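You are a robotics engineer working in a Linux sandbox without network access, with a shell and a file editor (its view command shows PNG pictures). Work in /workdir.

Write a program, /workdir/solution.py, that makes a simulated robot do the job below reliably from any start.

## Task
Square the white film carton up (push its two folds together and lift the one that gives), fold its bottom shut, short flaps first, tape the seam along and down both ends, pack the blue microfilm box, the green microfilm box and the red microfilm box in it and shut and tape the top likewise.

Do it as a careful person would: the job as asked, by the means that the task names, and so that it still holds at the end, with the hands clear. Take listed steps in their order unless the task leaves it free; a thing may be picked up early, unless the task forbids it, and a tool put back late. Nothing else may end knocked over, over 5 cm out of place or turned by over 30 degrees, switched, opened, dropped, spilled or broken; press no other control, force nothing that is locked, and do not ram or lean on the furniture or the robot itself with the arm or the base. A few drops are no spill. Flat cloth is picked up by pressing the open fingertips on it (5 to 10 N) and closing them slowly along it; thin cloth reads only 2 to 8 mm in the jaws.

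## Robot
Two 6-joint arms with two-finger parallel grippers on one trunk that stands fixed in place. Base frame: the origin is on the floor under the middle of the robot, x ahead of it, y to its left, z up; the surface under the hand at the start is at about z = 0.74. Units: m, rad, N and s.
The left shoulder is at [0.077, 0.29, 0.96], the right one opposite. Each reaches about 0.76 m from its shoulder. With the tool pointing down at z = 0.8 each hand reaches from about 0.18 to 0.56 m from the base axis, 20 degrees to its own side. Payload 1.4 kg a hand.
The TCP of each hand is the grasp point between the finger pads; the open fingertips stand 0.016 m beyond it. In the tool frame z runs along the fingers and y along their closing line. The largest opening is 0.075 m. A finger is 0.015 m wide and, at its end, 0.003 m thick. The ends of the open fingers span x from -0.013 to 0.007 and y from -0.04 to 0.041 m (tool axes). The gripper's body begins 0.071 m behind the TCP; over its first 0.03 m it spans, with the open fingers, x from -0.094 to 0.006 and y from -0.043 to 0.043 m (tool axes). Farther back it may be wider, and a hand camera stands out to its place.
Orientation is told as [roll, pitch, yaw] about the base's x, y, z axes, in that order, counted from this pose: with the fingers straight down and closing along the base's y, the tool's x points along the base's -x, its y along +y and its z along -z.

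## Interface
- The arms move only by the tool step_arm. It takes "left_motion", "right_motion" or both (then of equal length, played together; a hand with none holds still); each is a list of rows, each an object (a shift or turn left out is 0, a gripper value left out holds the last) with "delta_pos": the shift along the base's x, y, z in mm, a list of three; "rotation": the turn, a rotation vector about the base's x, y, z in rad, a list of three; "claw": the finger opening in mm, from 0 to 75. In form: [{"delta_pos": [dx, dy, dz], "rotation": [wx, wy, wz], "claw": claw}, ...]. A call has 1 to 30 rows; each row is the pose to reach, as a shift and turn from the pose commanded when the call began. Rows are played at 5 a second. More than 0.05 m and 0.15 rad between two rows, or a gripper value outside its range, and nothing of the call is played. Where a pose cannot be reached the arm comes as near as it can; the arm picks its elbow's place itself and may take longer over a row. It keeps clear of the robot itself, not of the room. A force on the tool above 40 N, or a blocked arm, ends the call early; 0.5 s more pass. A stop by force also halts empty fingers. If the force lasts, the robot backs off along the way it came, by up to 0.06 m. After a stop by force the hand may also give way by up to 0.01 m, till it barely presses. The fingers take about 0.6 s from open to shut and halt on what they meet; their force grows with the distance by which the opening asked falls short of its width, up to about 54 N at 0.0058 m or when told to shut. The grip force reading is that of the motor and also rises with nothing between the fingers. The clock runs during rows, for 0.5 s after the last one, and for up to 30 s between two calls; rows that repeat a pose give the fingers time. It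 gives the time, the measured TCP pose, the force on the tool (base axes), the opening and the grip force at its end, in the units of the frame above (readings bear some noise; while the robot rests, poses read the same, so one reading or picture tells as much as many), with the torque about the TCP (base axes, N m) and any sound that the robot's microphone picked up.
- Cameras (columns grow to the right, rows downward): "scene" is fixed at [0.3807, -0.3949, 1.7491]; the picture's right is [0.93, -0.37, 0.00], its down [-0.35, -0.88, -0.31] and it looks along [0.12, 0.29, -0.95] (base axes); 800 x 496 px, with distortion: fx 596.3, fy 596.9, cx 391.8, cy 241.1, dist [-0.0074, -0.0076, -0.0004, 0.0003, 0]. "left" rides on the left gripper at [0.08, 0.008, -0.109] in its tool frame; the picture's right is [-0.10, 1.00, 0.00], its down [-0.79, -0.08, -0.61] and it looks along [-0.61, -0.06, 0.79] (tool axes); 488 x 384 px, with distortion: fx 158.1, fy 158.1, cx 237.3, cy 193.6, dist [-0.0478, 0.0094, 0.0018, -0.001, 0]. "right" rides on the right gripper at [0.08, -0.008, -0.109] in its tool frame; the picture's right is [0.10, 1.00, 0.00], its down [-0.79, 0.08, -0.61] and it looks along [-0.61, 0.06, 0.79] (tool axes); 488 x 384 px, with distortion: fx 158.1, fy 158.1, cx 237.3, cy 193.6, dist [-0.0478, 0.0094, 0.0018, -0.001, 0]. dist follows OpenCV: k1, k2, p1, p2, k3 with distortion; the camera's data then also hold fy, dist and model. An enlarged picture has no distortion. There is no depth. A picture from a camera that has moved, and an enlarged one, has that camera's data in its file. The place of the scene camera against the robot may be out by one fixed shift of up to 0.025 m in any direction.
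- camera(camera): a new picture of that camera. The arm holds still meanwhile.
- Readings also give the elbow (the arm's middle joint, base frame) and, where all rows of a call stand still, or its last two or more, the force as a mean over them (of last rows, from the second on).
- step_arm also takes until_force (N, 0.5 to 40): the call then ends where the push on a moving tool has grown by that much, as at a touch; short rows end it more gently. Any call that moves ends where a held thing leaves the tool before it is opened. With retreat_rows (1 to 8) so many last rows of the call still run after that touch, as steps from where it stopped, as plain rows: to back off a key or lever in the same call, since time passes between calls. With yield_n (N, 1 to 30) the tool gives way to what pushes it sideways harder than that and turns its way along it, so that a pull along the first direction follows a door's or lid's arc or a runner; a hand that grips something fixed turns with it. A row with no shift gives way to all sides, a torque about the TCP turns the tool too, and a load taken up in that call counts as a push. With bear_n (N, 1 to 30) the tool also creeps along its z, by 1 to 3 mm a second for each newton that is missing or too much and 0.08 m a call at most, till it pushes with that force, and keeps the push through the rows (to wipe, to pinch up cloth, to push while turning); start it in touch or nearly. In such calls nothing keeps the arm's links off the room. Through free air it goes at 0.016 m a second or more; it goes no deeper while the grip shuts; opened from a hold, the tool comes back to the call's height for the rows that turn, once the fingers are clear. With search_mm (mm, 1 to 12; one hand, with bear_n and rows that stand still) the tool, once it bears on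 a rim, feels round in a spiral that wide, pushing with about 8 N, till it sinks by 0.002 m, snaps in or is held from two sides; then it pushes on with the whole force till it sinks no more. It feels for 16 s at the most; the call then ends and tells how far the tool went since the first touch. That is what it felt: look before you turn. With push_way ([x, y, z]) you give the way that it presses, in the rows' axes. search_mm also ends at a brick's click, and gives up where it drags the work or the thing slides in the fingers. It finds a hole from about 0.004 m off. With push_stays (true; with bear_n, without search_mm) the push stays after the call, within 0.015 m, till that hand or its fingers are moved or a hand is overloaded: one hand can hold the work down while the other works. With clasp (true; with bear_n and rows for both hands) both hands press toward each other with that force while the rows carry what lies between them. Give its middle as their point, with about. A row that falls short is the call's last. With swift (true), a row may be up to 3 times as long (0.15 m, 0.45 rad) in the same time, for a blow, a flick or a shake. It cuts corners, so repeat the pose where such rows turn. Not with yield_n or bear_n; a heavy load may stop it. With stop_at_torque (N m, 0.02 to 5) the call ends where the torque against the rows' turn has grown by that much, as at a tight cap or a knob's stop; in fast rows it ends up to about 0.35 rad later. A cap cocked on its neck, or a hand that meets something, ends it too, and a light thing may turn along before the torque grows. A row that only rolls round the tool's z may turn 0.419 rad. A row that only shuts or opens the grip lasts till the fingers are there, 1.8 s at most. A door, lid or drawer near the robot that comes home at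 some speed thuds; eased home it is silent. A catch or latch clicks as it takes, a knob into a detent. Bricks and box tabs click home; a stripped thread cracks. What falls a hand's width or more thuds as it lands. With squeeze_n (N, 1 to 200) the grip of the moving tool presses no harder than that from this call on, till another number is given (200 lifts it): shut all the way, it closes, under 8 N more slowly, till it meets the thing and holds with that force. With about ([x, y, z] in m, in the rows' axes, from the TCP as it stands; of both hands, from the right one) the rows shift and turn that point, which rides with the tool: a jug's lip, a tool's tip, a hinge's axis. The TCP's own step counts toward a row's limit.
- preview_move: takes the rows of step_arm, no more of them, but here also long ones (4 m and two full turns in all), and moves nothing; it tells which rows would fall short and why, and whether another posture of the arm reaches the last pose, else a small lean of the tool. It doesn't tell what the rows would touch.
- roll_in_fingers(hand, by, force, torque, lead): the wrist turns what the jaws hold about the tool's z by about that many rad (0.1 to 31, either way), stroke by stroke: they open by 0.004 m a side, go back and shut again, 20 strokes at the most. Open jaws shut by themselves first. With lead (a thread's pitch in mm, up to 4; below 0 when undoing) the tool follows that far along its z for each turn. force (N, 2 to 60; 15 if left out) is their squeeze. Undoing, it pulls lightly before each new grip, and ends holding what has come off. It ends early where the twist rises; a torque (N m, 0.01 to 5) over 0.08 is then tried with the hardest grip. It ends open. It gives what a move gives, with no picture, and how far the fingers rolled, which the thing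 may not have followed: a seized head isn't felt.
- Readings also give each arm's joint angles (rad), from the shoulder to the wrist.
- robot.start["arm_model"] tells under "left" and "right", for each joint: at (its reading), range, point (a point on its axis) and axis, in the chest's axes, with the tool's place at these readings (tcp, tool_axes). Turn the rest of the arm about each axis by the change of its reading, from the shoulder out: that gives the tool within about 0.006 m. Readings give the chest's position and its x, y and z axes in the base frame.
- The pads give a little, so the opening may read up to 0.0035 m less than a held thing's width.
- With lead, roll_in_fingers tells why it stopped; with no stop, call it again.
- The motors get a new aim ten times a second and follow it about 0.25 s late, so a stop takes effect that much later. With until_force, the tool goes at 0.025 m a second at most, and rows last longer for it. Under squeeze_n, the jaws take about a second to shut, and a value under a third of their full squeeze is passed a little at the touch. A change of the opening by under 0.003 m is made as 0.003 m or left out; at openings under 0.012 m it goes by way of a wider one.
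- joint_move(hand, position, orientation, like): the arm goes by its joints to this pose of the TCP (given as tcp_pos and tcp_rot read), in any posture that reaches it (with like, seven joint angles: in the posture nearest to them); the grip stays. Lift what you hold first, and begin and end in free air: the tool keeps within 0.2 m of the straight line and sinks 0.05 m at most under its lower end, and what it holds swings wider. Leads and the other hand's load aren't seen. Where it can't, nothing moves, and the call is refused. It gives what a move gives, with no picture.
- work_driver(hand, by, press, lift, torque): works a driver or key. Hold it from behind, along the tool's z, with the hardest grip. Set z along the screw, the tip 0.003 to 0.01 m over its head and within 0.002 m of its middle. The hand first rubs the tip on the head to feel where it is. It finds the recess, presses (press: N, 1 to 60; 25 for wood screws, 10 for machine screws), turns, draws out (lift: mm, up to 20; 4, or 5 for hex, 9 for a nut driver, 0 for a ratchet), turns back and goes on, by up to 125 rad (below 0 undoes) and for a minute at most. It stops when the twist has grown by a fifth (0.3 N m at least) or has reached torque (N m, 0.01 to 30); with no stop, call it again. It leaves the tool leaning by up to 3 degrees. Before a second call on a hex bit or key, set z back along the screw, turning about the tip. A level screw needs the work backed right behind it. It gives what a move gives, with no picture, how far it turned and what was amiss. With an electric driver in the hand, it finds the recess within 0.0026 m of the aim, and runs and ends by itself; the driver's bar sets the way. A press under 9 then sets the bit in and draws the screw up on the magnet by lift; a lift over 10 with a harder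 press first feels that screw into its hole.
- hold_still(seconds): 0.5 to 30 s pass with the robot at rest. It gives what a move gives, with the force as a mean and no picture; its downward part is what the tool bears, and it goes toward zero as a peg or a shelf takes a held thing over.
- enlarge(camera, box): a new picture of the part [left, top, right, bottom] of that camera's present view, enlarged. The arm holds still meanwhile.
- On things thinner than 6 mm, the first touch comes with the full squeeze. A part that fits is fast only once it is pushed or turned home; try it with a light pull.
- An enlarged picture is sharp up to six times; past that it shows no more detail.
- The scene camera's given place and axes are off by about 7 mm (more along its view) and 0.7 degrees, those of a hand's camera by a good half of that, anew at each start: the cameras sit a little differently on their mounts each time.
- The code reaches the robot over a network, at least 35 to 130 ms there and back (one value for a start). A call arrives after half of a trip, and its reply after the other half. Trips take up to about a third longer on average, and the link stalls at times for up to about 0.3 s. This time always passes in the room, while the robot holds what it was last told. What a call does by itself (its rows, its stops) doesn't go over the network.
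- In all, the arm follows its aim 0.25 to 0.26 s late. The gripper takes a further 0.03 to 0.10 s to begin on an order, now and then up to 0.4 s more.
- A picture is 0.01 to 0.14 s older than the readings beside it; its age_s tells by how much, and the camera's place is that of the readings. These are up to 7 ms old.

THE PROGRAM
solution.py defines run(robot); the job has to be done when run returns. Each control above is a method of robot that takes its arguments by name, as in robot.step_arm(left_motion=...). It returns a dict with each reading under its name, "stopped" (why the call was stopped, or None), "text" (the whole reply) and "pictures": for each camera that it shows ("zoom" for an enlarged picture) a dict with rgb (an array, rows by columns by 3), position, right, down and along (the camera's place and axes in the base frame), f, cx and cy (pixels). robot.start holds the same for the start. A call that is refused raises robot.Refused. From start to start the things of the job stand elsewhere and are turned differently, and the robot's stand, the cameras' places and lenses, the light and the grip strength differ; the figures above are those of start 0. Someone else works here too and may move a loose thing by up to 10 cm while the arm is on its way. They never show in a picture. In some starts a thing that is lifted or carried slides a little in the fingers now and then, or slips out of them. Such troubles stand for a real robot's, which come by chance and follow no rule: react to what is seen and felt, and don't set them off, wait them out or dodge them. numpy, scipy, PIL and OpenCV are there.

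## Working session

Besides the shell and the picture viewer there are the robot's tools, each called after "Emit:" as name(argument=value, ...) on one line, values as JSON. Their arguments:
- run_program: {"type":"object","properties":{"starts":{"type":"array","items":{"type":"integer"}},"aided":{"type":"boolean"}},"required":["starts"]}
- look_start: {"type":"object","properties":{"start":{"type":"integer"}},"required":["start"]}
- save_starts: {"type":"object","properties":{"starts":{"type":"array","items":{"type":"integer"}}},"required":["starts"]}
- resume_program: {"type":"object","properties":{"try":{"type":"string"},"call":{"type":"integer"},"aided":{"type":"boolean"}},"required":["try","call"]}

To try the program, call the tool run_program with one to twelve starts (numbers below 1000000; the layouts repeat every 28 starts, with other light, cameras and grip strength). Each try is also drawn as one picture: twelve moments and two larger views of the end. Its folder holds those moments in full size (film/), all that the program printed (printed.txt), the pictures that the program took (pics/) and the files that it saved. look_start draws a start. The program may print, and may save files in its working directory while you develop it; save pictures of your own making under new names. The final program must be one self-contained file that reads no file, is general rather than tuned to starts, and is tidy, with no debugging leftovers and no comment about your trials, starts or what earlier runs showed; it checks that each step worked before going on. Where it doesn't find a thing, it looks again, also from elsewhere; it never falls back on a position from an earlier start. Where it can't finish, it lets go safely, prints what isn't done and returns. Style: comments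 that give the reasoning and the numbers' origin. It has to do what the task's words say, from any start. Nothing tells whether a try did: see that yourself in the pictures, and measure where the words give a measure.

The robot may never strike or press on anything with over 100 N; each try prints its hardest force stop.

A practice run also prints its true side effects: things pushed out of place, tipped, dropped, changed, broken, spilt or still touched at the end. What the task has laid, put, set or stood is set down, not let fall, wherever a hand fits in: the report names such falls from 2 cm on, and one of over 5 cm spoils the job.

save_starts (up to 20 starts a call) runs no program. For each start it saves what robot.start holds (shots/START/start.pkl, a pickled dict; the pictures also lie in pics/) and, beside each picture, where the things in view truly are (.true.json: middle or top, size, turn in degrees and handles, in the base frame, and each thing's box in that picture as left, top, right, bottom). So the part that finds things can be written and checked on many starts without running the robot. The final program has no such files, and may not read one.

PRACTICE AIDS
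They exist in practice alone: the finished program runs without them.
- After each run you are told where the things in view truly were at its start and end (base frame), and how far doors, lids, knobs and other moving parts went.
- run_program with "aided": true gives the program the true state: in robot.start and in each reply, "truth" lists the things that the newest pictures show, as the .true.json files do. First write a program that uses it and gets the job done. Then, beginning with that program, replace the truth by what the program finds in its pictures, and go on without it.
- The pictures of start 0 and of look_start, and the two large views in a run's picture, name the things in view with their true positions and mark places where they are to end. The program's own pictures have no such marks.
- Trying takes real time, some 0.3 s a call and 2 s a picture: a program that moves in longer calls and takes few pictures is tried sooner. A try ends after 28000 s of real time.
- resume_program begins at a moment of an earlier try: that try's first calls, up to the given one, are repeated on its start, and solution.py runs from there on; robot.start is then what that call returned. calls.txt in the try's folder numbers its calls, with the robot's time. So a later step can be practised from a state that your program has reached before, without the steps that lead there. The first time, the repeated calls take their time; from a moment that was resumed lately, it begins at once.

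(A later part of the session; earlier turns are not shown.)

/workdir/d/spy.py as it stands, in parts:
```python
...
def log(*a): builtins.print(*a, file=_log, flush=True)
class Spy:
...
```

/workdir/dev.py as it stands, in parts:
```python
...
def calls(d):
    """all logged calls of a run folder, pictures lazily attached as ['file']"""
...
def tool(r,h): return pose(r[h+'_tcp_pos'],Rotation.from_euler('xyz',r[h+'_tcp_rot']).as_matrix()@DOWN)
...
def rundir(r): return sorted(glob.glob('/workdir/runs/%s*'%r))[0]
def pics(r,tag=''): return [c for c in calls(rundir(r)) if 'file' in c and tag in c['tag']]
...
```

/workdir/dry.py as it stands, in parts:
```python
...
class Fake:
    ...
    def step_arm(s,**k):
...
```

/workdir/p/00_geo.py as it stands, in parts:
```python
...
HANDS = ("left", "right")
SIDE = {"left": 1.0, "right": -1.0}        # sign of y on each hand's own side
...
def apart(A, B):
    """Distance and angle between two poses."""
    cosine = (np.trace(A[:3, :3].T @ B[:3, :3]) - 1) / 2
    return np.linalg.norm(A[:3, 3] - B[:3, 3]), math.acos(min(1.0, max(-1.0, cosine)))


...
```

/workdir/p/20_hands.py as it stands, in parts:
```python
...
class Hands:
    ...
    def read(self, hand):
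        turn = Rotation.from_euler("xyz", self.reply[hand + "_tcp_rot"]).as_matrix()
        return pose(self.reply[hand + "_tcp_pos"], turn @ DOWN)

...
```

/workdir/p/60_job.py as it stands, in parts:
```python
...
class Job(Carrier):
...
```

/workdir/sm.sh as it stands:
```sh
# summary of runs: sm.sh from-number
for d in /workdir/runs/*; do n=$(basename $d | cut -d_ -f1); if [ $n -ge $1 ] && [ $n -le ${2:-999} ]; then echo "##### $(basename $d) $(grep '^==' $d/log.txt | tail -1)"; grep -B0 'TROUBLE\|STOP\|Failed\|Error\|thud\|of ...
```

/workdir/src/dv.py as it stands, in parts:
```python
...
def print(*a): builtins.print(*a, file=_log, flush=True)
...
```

```bash
cd /workdir && cat dev.py && cat tl.py && cat fl.py && ls runs | tail -12 && grep -h "of reach" runs/088*/log.txt | cut -c1-420 | head -20
```

```text
import json,pickle,glob,os,sys,time,itertools
from PIL import Image
for f in sorted(glob.glob('/workdir/p/*.py')): exec(compile(open(f).read(),f,'exec'))
if os.path.exists('/workdir/v/a.jpg'): os.remove('/workdir/v/a.jpg')
np.set_printoptions(precision=3, suppress=True, linewidth=220)
def loadpic(path):
    path=path.replace('.png','')
    p=json.load(open(path+'.json')); p['rgb']=np.array(Image.open(path+'.png').convert('RGB')); return p
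def start(s): return pickle.load(open(f'/workdir/shots/{s}/start.pkl','rb'))
def last(n=0): return sorted(glob.glob('/workdir/runs/*'),key=os.path.getmtime)[-1-n]
def mont(ims,out,cols=3,w=None,labels=None):
    ims=[np.array(Image.open(i).convert('RGB')) if isinstance(i,str) else i for i in ims]
    w=w or ims[0].shape[1]
    ims=[cv2.resize(i,(w,int(i.shape[0]*w/i.shape[1])),interpolation=cv2.INTER_AREA if w<i.shape[1] else cv2.INTER_CUBIC) for i in ims]
    h=max(i.shape[0] for i in ims); R=(len(ims)+cols-1)//cols
    W=np.zeros((R*h,cols*w,3),np.uint8)
    for k,i in enumerate(ims):
        if i.ndim==2: i=np.dstack([i]*3)
        i=i.copy()
        if labels: cv2.putText(i,str(labels[k]),(3,14),0,0.5,(255,255,0),1)
        W[k//cols*h:k//cols*h+i.shape[0],k%cols*w:k%cols*w+w]=i
    Image.fromarray(W).save('/workdir/v/'+out,quality=90)
S6=start(6); A={h:Arm(S6,h) for h in HANDS}
def calls(d):
    """all logged calls of a run folder, pictures lazily attached as ['file']"""
    f=open(d+'/calls.pkl','rb'); L=[]
    try:
        while 1: L.append(pickle.load(f))
    except Exception: pass
    F=sorted([p for p in glob.glob(d+'/pics/*.png') if int(os.path.basename(p).split('_')[0])],key=lambda p:int(os.path.basename(p).split('_')[0]))
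    C=[c for c in L if c['name'] in ('camera','enlarge')]
    for c,p in zip(C[::-1],F[::-1]): c['file']=p
    T={}; R={}
    for c in L:
        R={**R,**c['reply']}; c['reply']={**R,'truth':c['reply'].get('truth',[])}
        T=dict(T); T.update({t['name'].replace('white film ',''):t for t in c['reply'].get('truth',[])}); c['truth']=T
    return L
def tool(r,h): return pose(r[h+'_tcp_pos'],Rotation.from_euler('xyz',r[h+'_tcp_rot']).as_matrix()@DOWN)
def undist(p): return cv2.undistort(p['rgb'],np.array([[p['f'],0,p['cx']],[0,p.get('fy',p['f']),p['cy']],[0,0,1]]),np.array(p.get('dist',np.zeros(5)),float))
def draw(im,v,parts,col=(255,255,0),k=1):
    for q in parts: cv2.polylines(im,[cv2.convexHull(np.int32(16*((np.clip(v.px(q),-2000,2000)+0.5)*k-0.5)))],True,col,1,cv2.LINE_AA,4)
    return im
PAL={'table':(60,110,160),'white':(255,255,255),'blue':(0,0,255),'green':(0,255,0),'red':(255,0,0),'orange':(255,160,0)}
def classes(v):
    im=np.zeros(v.shape+(3,),np.uint8)
    for n,c in PAL.items(): im[v.colour[n]]=c
    im[~v.open]//=2
    return im
def log(*a): print(*a)
def job_at(c,s=6):
    class R: pass
    r=R(); r.start=pickle.load(open(c['file'].split('/pics')[0]+'/start.pk','rb')) if 'file' in c else start(s); b=Job(r); b.reply=c['reply']
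    for k,v in pickle.loads(c['belief']).items(): setattr(b,k,Carton(**v[1]) if isinstance(v,tuple) and len(v)==2 and isinstance(v[0],str) and v[0]=='Carton' else v)
    if hasattr(b,'zeros'):
        for h in HANDS: b.arm[h].at=b.model[h].at-b.zeros[h]
    return b
def rundir(r): return sorted(glob.glob('/workdir/runs/%s*'%r))[0]
def pics(r,tag=''): return [c for c in calls(rundir(r)) if 'file' in c and tag in c['tag']]
def view_at(c):
    b=job_at(c); p=loadpic(c['file']); cam=c['file'].split('_')[-1][:-4]
    if not isinstance(b.fix,dict): return b,p,View(p,b.fix if cam=='scene' else np.eye(4),b.bare)
    return b,p,View(p,b.fix[cam] if cam=='scene' else b.at(cam)@b.fix[cam]@inv(b.read(cam)),b.bare)
def overlay(c):
    b,p,v=view_at(c); im=undist(p)
    if b.carton is not None: draw(im,v,carton_parts(b.carton),(255,0,0))
    return im
def true_roller(c):
    b=job_at(c); T=c['truth']; t=T['red tape gun']; I=T['carton inside']; top=b.carton.top()
    C=flat_pose(*I['top'][:2],wrap(rad(I['yaw']+90),np.pi),top[2,3])
    G=b.at('right')@inv(TAPING_GRIP)
    x=unit(app(inv(G),t['centre'])-app(inv(G),t['handles'][0])); R=cv2.Rodrigues(np.cross(unit([0.0905,0.017,0]),x))[0]
    return dict(true=1e3*app(inv(C),t['centre']+G[:3,:3]@R@ROLLER),read=1e3*app(inv(top)@G,ROLLER),centre=1e3*app(inv(G),t['centre']),handle=1e3*app(inv(G),t['handles'][0]),carton=1e3*(inv(top)@C)[:2,3],yaw=np.degrees(yaw_of(inv(top)@C)))
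# compact tape log: tl.py run
import sys,re,glob
for d in sorted(glob.glob('/workdir/runs/%s*'%sys.argv[1])):
    print('####',d[-12:]); line=''
    for l in open(d+'/log.txt'):
        m=re.match(r'\s+roller \[(.*?)\] \[(.*?)\] ?(.*)',l)
        if m:
            p=[int(float(x)) for x in m[1].split()]; o=[int(float(x)) for x in m[2].split()]; h=m[3].split('TRUE')[0].strip(); t=re.search(r'TRUE \[(.*?)\]',m[3])
            if h: line+=' %s(%d,%d,%d)'%(''.join(w[0] for w in h.split(', ')),*p)+('T'+str([int(float(x)) for x in t[1].split()]).replace(' ','')+'o'+str(o).replace(' ','') if t else '')
            last=p,o
        elif 'felt' in l: line+=' F'+str(last[0]).replace(' ','')+'T'+str([int(float(x)) for x in re.search(r'\[(.*?)\]',l)[1].split()]).replace(' ','') if '[' in l else ' F'
        elif 'TROUBLE' in l or 'covered' in l:
            print(line,'last',last if line else '','|',l.strip()[:70]); line=''
exec(open('dev.py').read())
arm=A['right']; GBo=gripper_balls(0.022)
PATH=[(0,0),(0,0.1),(0,0.2),(0,0.29),(0.04,0.265),(0.12,0.235),(0.19,0.18),(0.2,0.1),(0.2,0)]
def poses(x,y,yaw,flip,l0,l1,l2):
    F=flat_pose(x,y,rad(yaw),TABLE+0.029)
    return [F@pose([s,0,h],rot(EY,-rad(np.interp(h,[0,0.29],[l0 if s==0 else l2,l1])))@axes(-EZ,flip*EX)) for s,h in PATH]
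for front in (0.2,0.38):
  res=[]
  room=Room({**Carton(flat_pose(max(0.43,front+0.1),-0.16,0.05,TABLE),True,upper=SHUT).plates(),"shoulders": (pose([0, 0, 0.8]), (0.145, 0.7, 0.045))})
  for x in np.arange(0.3,0.6,0.04):
    for y in np.arange(-0.7,-0.34,0.04):
      for yaw in range(-180,180,15):
        F=flat_pose(x,y,rad(yaw),TABLE+0.029); e=app(F,[[-0.1,0,0],[0.28,0,0],[0.05,0,0],[0.15,0,0],[-0.02,0,0]])
        if e[2:4,0].min()<front+0.05 or e[[0,4],0].min()<front+0.02 or e[:,1].min()<-0.72 or e[:,0].max()>front+0.45 or e[:,1].max()>-0.37: continue
        for flip in (1,-1):
          for l1 in (-45,-30,30,45):
            for l0 in (0,math.copysign(20,l1)):
              P=poses(x,y,yaw,flip,l0,l1,l0); s=9
              for T in P:
                s=min(s,arm.slack(T))
                if s<0.1: break
              else: res.append((round(s,2),round(x,2),round(y,2),yaw,flip,l0,l1,round(min(room.gaps(arm.balls(arm.ik(T),GBo)).min() for T in P),3)))
  print(front,len(res)); [print('  ',[float(v) for v in r]) for r in sorted(res)[::-1][:8]]
087_start1
087_start2
087_start5
087_start6
088_start101
088_start102
088_start103
088_start104
088_start105
088_start106
088_start113
088_start114
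      273.6 left hand out of reach, approached as far as the arm can: row 9 (row 9: the arm would meet the robot's body; short by 0.004 m and 0.0 rad)
    TROUBLE squaring the carton a move was cut short: out of reach
      1307.5 right hand out of reach, approached as far as the arm can: row 18 (row 18: the arm would meet the other arm; short by 0.004 m and 0.017 rad)
      1308.3 left hand out of reach, approached as far as the arm can: row 1 (row 1: the arm would meet the other arm; short by 0.008 m and 0.035 rad)
    TROUBLE taping the top a move was cut short: out of reach
      1309.4 right hand out of reach, approached as far as the arm can: row 1 (row 1: the arm would meet the other arm; short by 0.006 m and 0.035 rad)
      1318.3 left hand out of reach, approached as far as the arm can: row 3 (row 3: the arm would meet the other arm; short by 0.008 m and 0.017 rad)
      1320.8 left hand out of reach, approached as far as the arm can: row 1 (row 1: the arm would meet the other arm; short by 0.027 m and 0.035 rad)
    TROUBLE taping the top a move was cut short: out of reach
      1329.6 left hand out of reach, approached as far as the arm can: row 1 (row 1: the arm would meet the other arm; short by 0.026 m and 0.07 rad)
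      1332.2 left hand out of reach, approached as far as the arm can: row 1 (row 1: the arm would meet the other arm; short by 0.033 m and 0.07 rad)
    TROUBLE taping the top a move was cut short: out of reach
      1336.4 right hand out of reach, approached as far as the arm can: row 5 (row 5: the arm would meet the other arm; short by 0.013 m and 0.0 rad)
      1342.8 left hand out of reach, approached as far as the arm can: row 3 (row 3: the arm would meet the other arm; short by 0.033 m and 0.087 rad)
```

```bash
cd /workdir && cat dry.py | head -120
```

```text
# kinematic dry run with perfect perception: reach, clearance and planning for given layouts
exec(open('dev.py').read())
VERB=os.environ.get('V')
def log(*a):
    if VERB: print(*a)
class Refused(Exception): pass
class Fake:
    Refused=Refused
    def __init__(s,st):
        s.start=st; s.r={k:v for k,v in st.items() if k not in('pictures',)}; s.r.update(stopped=None,text=''); s.cmd={h:tool(st,h) for h in HANDS}; s.t=0; s.reset()
    def reset(s): s.m={h:(99,None) for h in HANDS}; s.g={}; s.aa=9
    def dev_gun(s,*a): pass
    def camera(s,**k): pass
    def hold_still(s,seconds): s.t+=seconds; return s.r
    def step_arm(s,**k):
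        j=s.job; room=j.room(); M={h:k[h+'_motion'] for h in HANDS if h+'_motion' in k}; base=dict(s.cmd); s.r=dict(s.r)
        for i in range(len(next(iter(M.values())))):
            s.t+=0.2
            for h,rows in M.items():
                w=rows[i]; T=pose(base[h][:3,3]+np.array(w['delta_pos'])/1e3,cv2.Rodrigues(np.array(w['rotation']))[0]@base[h][:3,:3])
                d,a=apart(T,s.cmd[h]); assert d<0.05 and a<0.15,(d,a)
                s.cmd[h]=T; q=A[h].ik(T,-0.5)
                if q is None: raise Failed('unreachable %s %s'%(h,T[:3,3]))
                mm=np.minimum(q-A[h].lo,A[h].hi-q); s.m[h]=min(s.m[h],(round(np.degrees(mm.min())),int(mm.argmin())+1))
                if 'claw' in w: s.r[h+'_width']=max(w['claw']/1e3,getattr(j,'_w',0) if 'squeeze_n' in k else 0)
                s.r[h+'_tcp_pos']=T[:3,3]; s.r[h+'_tcp_rot']=Rotation.from_matrix(T[:3,:3]@DOWN).as_euler('xyz'); s.r[h+'_joint angles']=np.insert(q,2,0)
                B=A[h].balls(q,gripper_balls(s.r[h+'_width'])); n=len(gripper_balls(0))
                keep=np.r_[gripper_balls(0)[:,2]<-0.06,np.ones(len(B)-n,bool)]
                for nme,g in zip(room.names,room.gaps(B[keep])): key=h[0]+':'+nme.split()[0]; s.g[key]=min(s.g.get(key,9),g)
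            Bs=[A[h].balls(np.array(s.r[h+'_joint angles'])[JOINTS],gripper_balls(0.02)) for h in HANDS]; s.aa=min(s.aa,ball_gap(*Bs))
        s.t+=0.5; s.r['heard']=''; return s.r
class Dry(Job):
    def view(s,camera='scene'): return s
    def calibrate(s): pass
    def find_carton(s,*shapes):
        if shapes: s.carton=shapes[0]
        s.step_aside(np.vstack(carton_parts(s.carton))); return s
    def check_carton(s): pass
    def bear(s,hand,f): s.pressing.add(hand)
    def check_down(s,*a): pass
    def check_boxes(s,v): pass
    def survey(s): s.step_aside()
    def take(s,name,choose): s._w=KINDS[name].width; Job.take(s,name,choose); s._w=0
    def catch_up(s,e): pass
    def grip_flaps(s,*h): s.go(claw=dict.fromkeys(h,0.003))
    def pushing(s,hand,T,*a):
        P=Job.pushing(s,hand,T,*a); s.__dict__.setdefault('_c',[]).append((P,T)); s._c=s._c[-60:]; return P
    def at(s,hand):
        X=Job.at(s,hand)
        for P,T in s.__dict__.get('_c',[])[::-1]:
            if np.allclose(P,X,atol=1e-6): return T
        return X
    colour={'orange':np.ones((9,9),bool)}
    def px(s,p): return np.zeros((3,2))
    def measure_gun(s,*a): return 0.0
def _feel(s,point,out,start=0.016):
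    for l in (start,-0.01): s.lead(s.aim(point,out,l))
def _lay(s,points,out,total):
    if total==5: points=points[:4]
    if total==15: points=[p for p in points if p[0]<0.115]
    for p in points: s.lead(s.aim(p,out,0,ROLLER_FORCE))
    return points[-1] if total!=18 else points[5]
Taper.feel=_feel; Taper.lay=_lay
def dev_roller(s): return ''
def spot(view,name,near=None): return near
LAY=pickle.load(open(os.environ.get('L','layouts0.pkl'),'rb'))
def dry(n,first=0,last=99,quiet=False):
    L=LAY[n]; r=Fake(start(n)); j=Dry(r); r.job=j; j.calibrated=True; j.front,j.left_edge=float(os.environ.get('E',L['front'])),L['left']; j.leaflet=L['leaflet']; j.carton=Carton(L['carton'],square=FLAT); j.loose=dict(L['loose'])
    for k,(name,step) in enumerate(j.steps()):
        if k>last: break
        r.reset(); t=time.time(); err=''
        try: step()
        except Failed as e: err='FAILED '+str(e)
        g={k:round(v*1e3) for k,v in r.g.items() if v<0.012}
        if k>=first and (not quiet or err or g or min(m[0] for m in r.m.values())<3): print(n,k,name[:22],'t=%.0f cpu=%.1f'%(r.t,time.time()-t),*[r.m[h] for h in HANDS],'arms %.0f'%(r.aa*1e3),g,err)
        if err: return j
    return j
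if __name__=='__main__':
    for n in sys.argv[1].split(',') if sys.argv[1]!='all' else sorted(LAY): dry(int(n),*map(int,sys.argv[2:]),quiet=bool(os.environ.get('Q')))
```

```bash
cd /workdir && cp -r p p_bak088 && cat > d/reach.py <<'EOF'
def run(robot):
    robot = Spy(robot); job = Job(robot); robot.job = job
    def show(tag, r):
        log(tag, 't', r['time_s'], 'L', np.array(r['left_tcp_pos']), np.array(r['left_tcp_rot']), 'R', np.array(r['right_tcp_pos']), np.array(r['right_tcp_rot']), r['stopped'], np.array(r['left_ft_force']))
    def rows(d, n, w=(0,0,0)): return [{'delta_pos': (np.array(d)*(i+1)/n).tolist(), 'rotation': (np.array(w)*(i+1)/n).tolist()} for i in range(n)]
    show('start', robot.start)
    show('far', robot.step_arm(left_motion=rows([400,0,0],20)))
    show('zero', robot.step_arm(left_motion=rows([0,0,0],2)))
    show('back100', robot.step_arm(left_motion=rows([-100,0,0],5)))
    show('zero', robot.step_arm(left_motion=rows([0,0,0],2)))
    show('meet', robot.step_arm(left_motion=rows([0,-150,0],15), right_motion=rows([80,150,0],15)))
    show('zero', robot.step_arm(left_motion=rows([0,0,0],2), right_motion=rows([0,0,0],2)))
    show('apart100', robot.step_arm(left_motion=rows([0,100,0],5), right_motion=rows([0,-100,0],5)))
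    show('zero', robot.step_arm(left_motion=rows([0,0,0],2), right_motion=rows([0,0,0],2)))
    show('meet1', robot.step_arm(left_motion=rows([0,-300,0],15)))
    show('apart100', robot.step_arm(left_motion=rows([0,100,0],5)))
    # out and back in one call
    r=rows([0,-200,0],10); show('outback', robot.step_arm(left_motion=r+r[-2::-1]+[{'delta_pos':[0,0,0]}]))
    show('zero', robot.step_arm(left_motion=rows([0,0,0],2)))
    show('apart', robot.step_arm(left_motion=rows([0,150,0],5)))
    show('body', robot.step_arm(left_motion=rows([-300,0,0],15)))
    show('zero', robot.step_arm(left_motion=rows([0,0,0],2)))
    show('out', robot.step_arm(left_motion=rows([100,0,0],5)))
    show('zero', robot.step_arm(left_motion=rows([0,0,0],2)))
    show('turn', robot.step_arm(left_motion=rows([0,0,0],25,(0,0,3.0))))
    show('zero', robot.step_arm(left_motion=rows([0,0,0],2)))
    show('back', robot.step_arm(left_motion=rows([0,0,0],10,(0,0,-1.0))))
    show('zero', robot.step_arm(left_motion=rows([0,0,0],2)))
EOF
python3 mk.py d/reach.py
```

```text
(no output)
```

Emit:
run_program(starts=[6])

```text
start 6: the program ran to its end; ended at 40 s after 21 calls; force stops 0; side effects: none; picture: runs/089_start6/film.png
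truly, at the start (base frame, m): white film carton middle [0.49, -0.115, 0.742], turned -90.0 degrees; blue microfilm box middle [0.371, 0.161, 0.789], turned 64.0 degrees; white film carton inside top [0.438, -0.115, 0.828], turned -90.0 degrees; green microfilm box middle [0.546, 0.168, 0.789], turned 91.0 degrees; red microfilm box middle [0.665, 0.073, 0.789], turned 20.0 degrees; white film carton left bottom flap middle [0.393, -0.08, 0.749], turned to 0.0 degrees (shut 90.0, open 0.0); white film carton front bottom flap middle [0.389, -0.115, 0.742], turned to 0.0 degrees (shut 90.0, open 0.0); white film carton back bottom flap middle [0.389, -0.285, 0.752], turned to 0.0 degrees (shut 90.0, open 0.0); white film carton left wall middle [0.49, -0.08, 0.749], turned to 2.0 degrees (shut 90.0, open 0.0); white film carton back wall middle [0.49, -0.285, 0.752], turned to 178.0 degrees (shut 90.0, open 0.0); white film carton left top flap middle [0.587, -0.08, 0.749], turned to 0.0 degrees (shut 90.0, open 0.0); white film carton front top flap middle [0.591, -0.115, 0.742], turned to 0.0 degrees (shut 90.0, open 0.0)
truly, at the end (base frame, m): white film carton middle [0.49, -0.115, 0.742], turned -90.0 degrees; blue microfilm box middle [0.371, 0.161, 0.789], turned 64.0 degrees; white film carton inside top [0.438, -0.115, 0.828], turned -90.0 degrees; green microfilm box middle [0.546, 0.168, 0.789], turned 91.0 degrees; red microfilm box middle [0.665, 0.073, 0.789], turned 20.0 degrees; white film carton left bottom flap middle [0.393, -0.08, 0.749], turned to 0.0 degrees (shut 90.0, open 0.0); white film carton front bottom flap middle [0.389, -0.115, 0.742], turned to 0.0 degrees (shut 90.0, open 0.0); white film carton back bottom flap middle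 [0.389, -0.285, 0.752], turned to 0.0 degrees (shut 90.0, open 0.0); white film carton left wall middle [0.49, -0.08, 0.749], turned to 2.0 degrees (shut 90.0, open 0.0); white film carton back wall middle [0.49, -0.285, 0.752], turned to 178.0 degrees (shut 90.0, open 0.0); white film carton left top flap middle [0.587, -0.08, 0.749], turned to 0.0 degrees (shut 90.0, open 0.0); white film carton front top flap middle [0.591, -0.115, 0.742], turned to 0.0 degrees (shut 90.0, open 0.0); white film carton back top flap middle [0.591, -0.285, 0.752], turned to 0.0 degrees (shut 90.0, open 0.0)
truly, parts that move: white film carton left bottom flap turns from 90 (shut) to 0 (open) degrees: 0 at the start, 0 to 0 on the way, 0 at the end; white film carton front bottom flap turns from 90 (shut) to 0 (open) degrees: 0 at the start, 0 to 0 on the way, 0 at the end; white film carton back bottom flap turns from 90 (shut) to 0 (open) degrees: 0 at the start, 0 to 0 on the way, 0 at the end; white film carton left wall turns from 90 (shut) to 0 (open) degrees: 2 at the start, 2 to 2 on the way, 2 at the end; white film carton back wall turns from 90 (shut) to 0 (open) degrees: 178 at the start, 178 to 178 on the way, 178 at the end; white film carton left top flap turns from 90 (shut) to 0 (open) degrees: 0 at the start, 0 to 0 on the way, 0 at the end; white film carton front top flap turns from 90 (shut) to 0 (open) degrees: 0 at the start, 0 to 0 on the way, 0 at the end; white film carton back top flap turns from 90 (shut) to 0 (open) degrees: 0 at the start, 0 to 0 on the way, 0 at the end
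```

```bash
cd /workdir && cut -c1-330 runs/089_start6/log.txt
```

```text
start t 0.0 L [0.256 0.464 1.012] [0.011 0.    0.003] R [ 0.253 -0.104  1.011] [ 0.    -0.002  0.003] None [-0.2 -1.   0.1]
      1.8 left hand out of reach, approached as far as the arm can: row 6 (row 6: joint 4 at its end (1 is at the shoulder); short by 0.016 m and 0.0 rad)
far t 1.8 L [0.36  0.464 1.011] [ 0.009 -0.003  0.   ] R [ 0.253 -0.104  1.011] [ 0.    -0.002  0.003] None [-3.6 -2.5 -1.4]
zero t 2.8 L [0.36  0.464 1.011] [ 0.009 -0.003  0.   ] R [ 0.253 -0.104  1.011] [ 0.    -0.002  0.003] None [-3.2 -1.2 -1.8]
back100 t 4.4 L [0.26  0.462 1.01 ] [0.009 0.001 0.007] R [ 0.253 -0.104  1.011] [ 0.    -0.002  0.003] None [4.4 0.4 1.6]
zero t 5.4 L [0.26  0.462 1.01 ] [0.009 0.003 0.007] R [ 0.253 -0.104  1.011] [ 0.    -0.002  0.003] None [2.7 1.3 0.9]
      7.6 right hand out of reach, approached as far as the arm can: row 8 (row 8: joint 4 at its end (1 is at the shoulder); short by 0.012 m and 0.0 rad)
meet t 7.6 L [0.26  0.383 1.011] [ 0.005 -0.002  0.002] R [ 0.29  -0.034  1.01 ] [ 0.002 -0.003  0.005] None [-0.2  0.5 -2.5]
zero t 8.7 L [0.26  0.383 1.011] [ 0.005 -0.002  0.002] R [ 0.29  -0.034  1.01 ] [ 0.002 -0.003  0.005] None [2.  1.5 1. ]
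apart100 t 10.3 L [0.26  0.483 1.011] [ 0.012 -0.002  0.007] R [ 0.29  -0.134  1.009] [-0.002 -0.002  0.001] None [-3.7 -3.6 -2.3]
zero t 11.3 L [0.26  0.483 1.011] [ 0.012 -0.002  0.007] R [ 0.29  -0.135  1.009] [ 0.    -0.005  0.   ] None [-1.7 -1.7 -0.1]
meet1 t 14.9 L [0.259 0.183 1.01 ] [0.003 0.003 0.   ] R [ 0.29  -0.135  1.009] [ 0.    -0.005 -0.002] None [-2.9  1.  -2. ]
apart100 t 16.5 L [0.261 0.283 1.01 ] [ 0.012 -0.004  0.009] R [ 0.29  -0.135  1.009] [ 0.    -0.005 -0.002] None [ 2.1 -0.1  0.8]
outback t 21.1 L [0.26  0.283 1.01 ] [ 0.016 -0.003  0.009] R [ 0.289 -0.135  1.009] [ 0.    -0.005 -0.002] None [ 0.7  0.  -0.2]
zero t 22.2 L [0.26  0.283 1.01 ] [ 0.016 -0.003  0.009] R [ 0.289 -0.135  1.009] [ 0.    -0.005 -0.002] None [0.9 0.1 0.5]
apart t 23.8 L [0.258 0.433 1.01 ] [0.016 0.002 0.007] R [ 0.289 -0.135  1.009] [ 0.    -0.005 -0.002] None [-0.8 -1.   0. ]
      26.2 left hand out of reach, approached as far as the arm can: row 9 (row 9: joint 4 at its end (1 is at the shoulder); short by 0.008 m and 0.0 rad)
body t 26.2 L [0.087 0.435 1.009] [0.018 0.002 0.008] R [ 0.289 -0.135  1.009] [ 0.    -0.005 -0.002] None [0.8 1.4 0.9]
zero t 27.2 L [0.087 0.435 1.009] [0.018 0.002 0.008] R [ 0.289 -0.135  1.009] [ 0.    -0.005 -0.002] None [-0.7  1.2  1.3]
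out t 28.8 L [0.188 0.432 1.009] [ 0.01  -0.004  0.002] R [ 0.289 -0.135  1.009] [ 0.    -0.005 -0.002] None [-2.5 -2.2 -3.4]
zero t 29.8 L [0.188 0.432 1.009] [ 0.008 -0.002  0.002] R [ 0.289 -0.135  1.009] [ 0.    -0.005 -0.002] None [-0.5  0.  -0.9]
turn t 35.4 L [0.187 0.435 1.009] [ 0.01  -0.003  2.999] R [ 0.289 -0.135  1.009] [ 0.    -0.005 -0.002] None [0.9 2.8 1.6]
zero t 36.5 L [0.188 0.435 1.009] [ 0.01  -0.003  3.001] R [ 0.289 -0.135  1.009] [ 0.    -0.005 -0.002] None [0.6 1.5 0.6]
back t 39.1 L [0.188 0.433 1.009] [0.016 0.    2.011] R [ 0.289 -0.135  1.009] [ 0.    -0.005 -0.002] None [-1.2 -1.3 -1.3]
zero t 40.1 L [0.188 0.433 1.009] [ 0.016 -0.002  2.011] R [ 0.289 -0.135  1.009] [ 0.    -0.005 -0.002] None [-1.7 -0.8 -1.2]
```

```bash
cd /workdir && cat > /tmp/a.py <<'EOF'
exec(open('/workdir/dev.py').read())
for r in ('088_start101','088_start102','088_start104','088_start105'):
    out=[]
    for c in pics(r):
        B=pickle.loads(c['belief'])
        for h in HANDS:
            T=tool(c['reply'],h)
            if np.linalg.norm(T[:3,3]-[0.3,SIDE[h]*0.4,1.0])<0.04 and not len(B['load'][h]):
                d,a=apart(T,B['told'][h]); s='%s%.0f:%.1f/%.1f'%(h[0],c['t'],d*1e3,np.degrees(a))
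                if s.split(':')[1] not in [o.split(':')[1] for o in out]: out.append(s)
    print(r,' '.join(out))
EOF
python3 /tmp/a.py; sh sm.sh 88 88 | cut -c1-170
```

```text
088_start101 r19:0.5/0.4 l72:1.5/0.4 l78:1.4/0.4 l85:1.4/0.3 l92:1.2/0.3 l111:1.1/0.3 l316:2.2/0.4 r326:1.7/0.3 r350:0.9/0.3 l572:2.4/0.3 l580:2.2/0.3 l604:2.1/0.3 l668:0.6/0.2 l672:0.5/0.2 l680:0.7/0.2 r721:0.9/0.1 r746:0.8/0.1 r802:0.7/0.1 r835:0.3/0.1 l1110:1.3/0.3 l1194:1.1/0.0
088_start102 r15:0.8/0.2 l77:2.1/0.3 l89:2.0/0.3 l101:1.9/0.3 l160:1.9/0.2 l338:2.4/0.5 r347:3.4/0.5 r371:3.0/0.5 l585:4.3/0.1 l594:4.4/0.1 l607:4.4/0.2 l680:2.0/0.5 r736:2.2/0.2 r765:2.1/0.2 r799:2.0/0.2 r1081:4.1/0.9 l1154:8.3/1.8 r1154:2.1/0.6 l1158:8.2/1.8 r1164:1.2/0.5
088_start104 r17:1.0/0.2 r56:0.9/0.2 l69:0.7/0.4 l74:0.8/0.4 l84:0.9/0.4 l290:1.6/0.4 l359:1.5/0.5 r369:8.3/0.4 l686:2.9/0.3 l711:3.0/0.4 l790:2.5/0.3 l795:2.4/0.3 r845:7.9/0.5 r871:7.8/0.5 r912:7.8/0.4 r961:7.7/0.4 l1239:2.1/0.5 l1275:2.2/0.5
088_start105 r26:1.5/0.5 r32:1.5/0.4 r48:1.4/0.4 l92:0.7/0.2 l106:0.6/0.2 l160:0.5/0.2 l354:1.1/0.5 r364:0.8/0.2 l650:10.7/2.4 l661:10.6/2.3 l674:10.7/2.3 l803:10.5/2.3 l979:10.9/2.2
##### 088_start101 == 12 putting the tape gun back t=1194 cpu=45
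##### 088_start102 == 11 taping the top t=1028 cpu=42
      1062.2 heard: thud
      1062.2 STOP stopped in row 24 (left hand): the force on the tool passed its limit at 40 N (the readings are from after the stop); the commanded pose is now the me
    TROUBLE taping the top a move was cut short: stopped in row 24 (left hand): the force on the tool passed its limit at 40 N (the readings are from after the stop); the
--
      1139.1 heard: thud
      1139.1 STOP stopped in row 17 (left hand): the force on the tool passed its limit at 40 N (the readings are from after the stop); the commanded pose is now the me
    TROUBLE taping the top a move was cut short: stopped in row 17 (left hand): the force on the tool passed its limit at 40 N (the readings are from after the stop); the
--
    TROUBLE taping the top no grip reaches the tape gun
--
    TROUBLE taping the top no grip reaches the tape gun
##### 088_start103 == 12 putting the tape gun back t=1386 cpu=45
    TROUBLE taping the bottom the tape has not taken all along
##### 088_start104 == 11 taping the top t=1157 cpu=44
      273.6 left hand out of reach, approached as far as the arm can: row 9 (row 9: the arm would meet the robot's body; short by 0.004 m and 0.0 rad)
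    TROUBLE squaring the carton a move was cut short: out of reach
--
      1307.5 right hand out of reach, approached as far as the arm can: row 18 (row 18: the arm would meet the other arm; short by 0.004 m and 0.017 rad)
--
      1308.3 left hand out of reach, approached as far as the arm can: row 1 (row 1: the arm would meet the other arm; short by 0.008 m and 0.035 rad)
    TROUBLE taping the top a move was cut short: out of reach
      1309.4 right hand out of reach, approached as far as the arm can: row 1 (row 1: the arm would meet the other arm; short by 0.006 m and 0.035 rad)
      1318.3 left hand out of reach, approached as far as the arm can: row 3 (row 3: the arm would meet the other arm; short by 0.008 m and 0.017 rad)
      1320.8 left hand out of reach, approached as far as the arm can: row 1 (row 1: the arm would meet the other arm; short by 0.027 m and 0.035 rad)
    TROUBLE taping the top a move was cut short: out of reach
      1329.6 left hand out of reach, approached as far as the arm can: row 1 (row 1: the arm would meet the other arm; short by 0.026 m and 0.07 rad)
##### 088_start105 == 6 taping the bottom t=544 cpu=28
      557.7 STOP stopped in row 4 (right hand): the held thing left the tool; the commanded pose is now the measured one
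    TROUBLE taping the bottom a move was cut short: stopped in row 4 (right hand): the held thing left the tool; the commanded pose is now the measured one
--
    TROUBLE taping the bottom the tape has not taken all along
--
    TROUBLE taping the bottom the tape has not taken all along
--
    TROUBLE taping the bottom the tape has not taken all along
##### 088_start106 == 12 putting the tape gun back t=1230 cpu=44
##### 088_start113 == 11 taping the top t=995 cpu=39
    TROUBLE taping the top the tape has not taken all along
--
    TROUBLE taping the top the tape has not taken all along
--
    TROUBLE taping the top the tape has not taken all along
--
    TROUBLE taping the top the tape has not taken all along
##### 088_start114 == 6 taping the bottom t=543 cpu=29
    TROUBLE taping the bottom the tape gun is not to be seen
--
    TROUBLE taping the bottom the tape gun is not to be seen
--
    TROUBLE taping the bottom the tape gun is not to be seen
--
    TROUBLE taping the bottom the tape gun is not to be seen
```

```bash
cd /workdir && cat > /tmp/a.py <<'EOF'
exec(open('/workdir/dev.py').read())
for r,t0,t1 in (('088_start105',552,575),('088_start102',1055,1075),('088_start102',1132,1150)):
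    print(r)
    for c in calls(rundir(r)):
        if t0<c['t']<t1:
            R=c['reply']; print('%.1f'%c['t'],c['name'],'L',np.array(R['left_tcp_pos']),np.array(R['left_tcp_rot']),np.array(R['left_ft_force']),'R',np.array(R['right_tcp_pos']),np.array(R['right_ft_force']),R['right_width'],(R.get('stopped') or '')[:300] if c['name']=='step_arm' else '')
EOF
python3 /tmp/a.py; grep -n "557\.\|55[3-9]\.\|56[0-3]\." runs/088_start105/calls.txt | cut -c1-200 | head
```

```text
088_start105
552.6 step_arm L [ 0.426 -0.07   0.961] [ 0.009 -0.644 -1.192] [-0.4  2.1 16.6] R [ 0.33  -0.709  0.757] [ 2.2 -4.6  3. ] 0.0218 
553.8 hold_still L [ 0.426 -0.07   0.961] [ 0.009 -0.644 -1.192] [-0.7  2.1 16.1] R [ 0.33  -0.709  0.757] [ 1.7 -4.3  3. ] 0.0218 
555.6 step_arm L [ 0.426 -0.07   0.961] [ 0.009 -0.644 -1.192] [-1.4  2.3 16.7] R [ 0.328 -0.707  0.784] [ 0.2 -0.5 -5.6] 0.0218 
557.7 step_arm L [ 0.431 -0.076  0.968] [ 0.019 -0.686 -1.203] [-0.9  0.5  4.2] R [ 0.402 -0.672  0.853] [ 1.2 -1.7 -0.6] 0.0 stopped in row 4 (right hand): the held thing left the tool; the commanded pose is now the measured one
559.1 step_arm L [ 0.428 -0.072  0.959] [ 0.011 -0.654 -1.194] [-0.5  0.7 19.1] R [ 0.402 -0.672  0.853] [ 1.4 -2.1  0.1] 0.0 
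559.1 camera L [ 0.428 -0.072  0.959] [ 0.011 -0.654 -1.194] [-0.5  0.7 19.1] R [ 0.402 -0.672  0.853] [ 1.4 -2.1  0.1] 0.0 
563.8 step_arm L [ 0.428 -0.072  0.959] [ 0.009 -0.655 -1.192] [-1.   0.8 19.2] R [ 0.304 -0.403  1.   ] [-0.8  1.5  0. ] 0.0 
566.4 step_arm L [ 0.428 -0.072  0.959] [ 0.007 -0.655 -1.19 ] [-0.4  0.4 18.6] R [ 0.218 -0.461  1.019] [ 1.7 -1.4  1.7] 0.0 
566.4 camera L [ 0.428 -0.072  0.959] [ 0.007 -0.655 -1.19 ] [-0.4  0.4 18.6] R [ 0.218 -0.461  1.019] [ 1.7 -1.4  1.7] 0.0 
570.4 step_arm L [ 0.428 -0.072  0.959] [ 0.007 -0.656 -1.191] [-1.6  1.2 19.1] R [ 0.422 -0.502  0.957] [-4.9  3.  -1.9] 0.0724 
570.4 camera L [ 0.428 -0.072  0.959] [ 0.007 -0.656 -1.191] [-1.6  1.2 19.1] R [ 0.422 -0.502  0.957] [-4.9  3.  -1.9] 0.0724 
573.1 step_arm L [ 0.428 -0.072  0.959] [ 0.005 -0.656 -1.19 ] [-1.1  1.8 18.9] R [ 0.359 -0.711  0.821] [-5.   8.6 -0.8] 0.0724 
573.1 camera L [ 0.428 -0.072  0.959] [ 0.005 -0.656 -1.19 ] [-1.1  1.8 18.9] R [ 0.359 -0.711  0.821] [-5.   8.6 -0.8] 0.0724 
088_start102
1056.8 step_arm L [ 0.42  -0.054  0.868] [-0.01  -0.599 -1.152] [-2.2  2.3 18.4] R [ 0.434 -0.212  1.096] [ 1.  -0.5 -6.1] 0.0218 
1062.2 step_arm L [ 0.423 -0.057  0.874] [-0.01  -0.623 -1.155] [-3.4  3.6  5. ] R [ 0.455 -0.427  1.026] [ 1.5 -2.  -4.3] 0.0271 stopped in row 24 (left hand): the force on the tool passed its limit at 40 N (the readings are from after the stop); the commanded pose is now the measured one
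1063.6 step_arm L [ 0.42  -0.054  0.867] [-0.011 -0.592 -1.153] [-3.5  3.5 21.9] R [ 0.455 -0.428  1.026] [ 0.4 -2.2  0.2] 0.0199 
1063.6 camera L [ 0.42  -0.054  0.867] [-0.011 -0.592 -1.153] [-3.5  3.5 21.9] R [ 0.455 -0.428  1.026] [ 0.4 -2.2  0.2] 0.0199 
1069.6 step_arm L [ 0.42  -0.054  0.867] [-0.012 -0.592 -1.153] [-2.9  3.8 22.5] R [ 0.351 -0.701  0.798] [-4.7  8.8 -0.2] 0.0197 
1071.5 step_arm L [ 0.42  -0.054  0.867] [-0.012 -0.592 -1.153] [-3.3  3.9 22.1] R [ 0.351 -0.704  0.766] [-0.5 -0.7  1.7] 0.0197 
1072.9 step_arm L [ 0.42  -0.054  0.867] [-0.012 -0.592 -1.153] [-3.   2.8 21.9] R [ 0.345 -0.707  0.762] [ 2.  -3.7  0.2] 0.0722 
1074.2 step_arm L [ 0.42  -0.054  0.867] [-0.012 -0.592 -1.153] [-3.   4.  22.7] R [ 0.344 -0.707  0.825] [ 0.4 -0.5 -2.1] 0.0722 
1074.2 camera L [ 0.42  -0.054  0.867] [-0.012 -0.592 -1.153] [-3.   4.  22.7] R [ 0.344 -0.707  0.825] [ 0.4 -0.5 -2.1] 0.0722 
088_start102
1132.9 step_arm L [ 0.421 -0.054  0.867] [-0.012 -0.592 -1.15 ] [-2.4  3.6 22.6] R [ 0.434 -0.207  1.065] [-1.  -0.9  0.3] 0.0218 
1132.9 camera L [ 0.421 -0.054  0.867] [-0.012 -0.592 -1.15 ] [-2.4  3.6 22.6] R [ 0.434 -0.207  1.065] [-1.  -0.9  0.3] 0.0218 
1135.1 step_arm L [ 0.421 -0.054  0.867] [-0.012 -0.592 -1.15 ] [-2.3  3.3 22.6] R [ 0.432 -0.208  1.088] [-1.2 -0.3 -6. ] 0.0218 
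1139.1 step_arm L [ 0.423 -0.058  0.873] [-0.009 -0.62  -1.154] [-4.2  5.1  4.5] R [ 0.434 -0.37   1.132] [-1.9  0.3 -2. ] 0.0 stopped in row 17 (left hand): the force on the tool passed its limit at 40 N (the readings are from after the stop); the commanded pose is now the measured one
1140.5 step_arm L [ 0.423 -0.053  0.866] [-0.012 -0.597 -1.147] [-1.6  0.2 20.6] R [ 0.434 -0.37   1.132] [-0.1  0.4 -2.3] 0.0 
1140.5 camera L [ 0.423 -0.053  0.866] [-0.012 -0.597 -1.147] [-1.6  0.2 20.6] R [ 0.434 -0.37   1.132] [-0.1  0.4 -2.3] 0.0 
1142.4 step_arm L [ 0.425 -0.056  0.871] [-0.014 -0.616 -1.147] [-4.6  3.2  8.7] R [ 0.434 -0.37   1.132] [-1.8 -0.3 -1.1] 0.0 
1143.7 step_arm L [ 0.423 -0.053  0.902] [-0.023 -0.59  -1.147] [-3.2  2.3 -0.1] R [ 0.434 -0.37   1.132] [-0.3 -0.6 -1.6] 0.0 
1149.6 step_arm L [ 0.423 -0.052  0.902] [-0.021 -0.59  -1.145] [-0.2 -0.4  0.3] R [ 0.308 -0.398  1.002] [-0.6 -0.5  1.3] 0.0 
227:227 553.8 s hold_still
228:228 555.6 s step_arm
229:229 557.7 s step_arm
230:230 559.1 s step_arm
231:231 559.2 s camera
232:232 563.8 s step_arm
```

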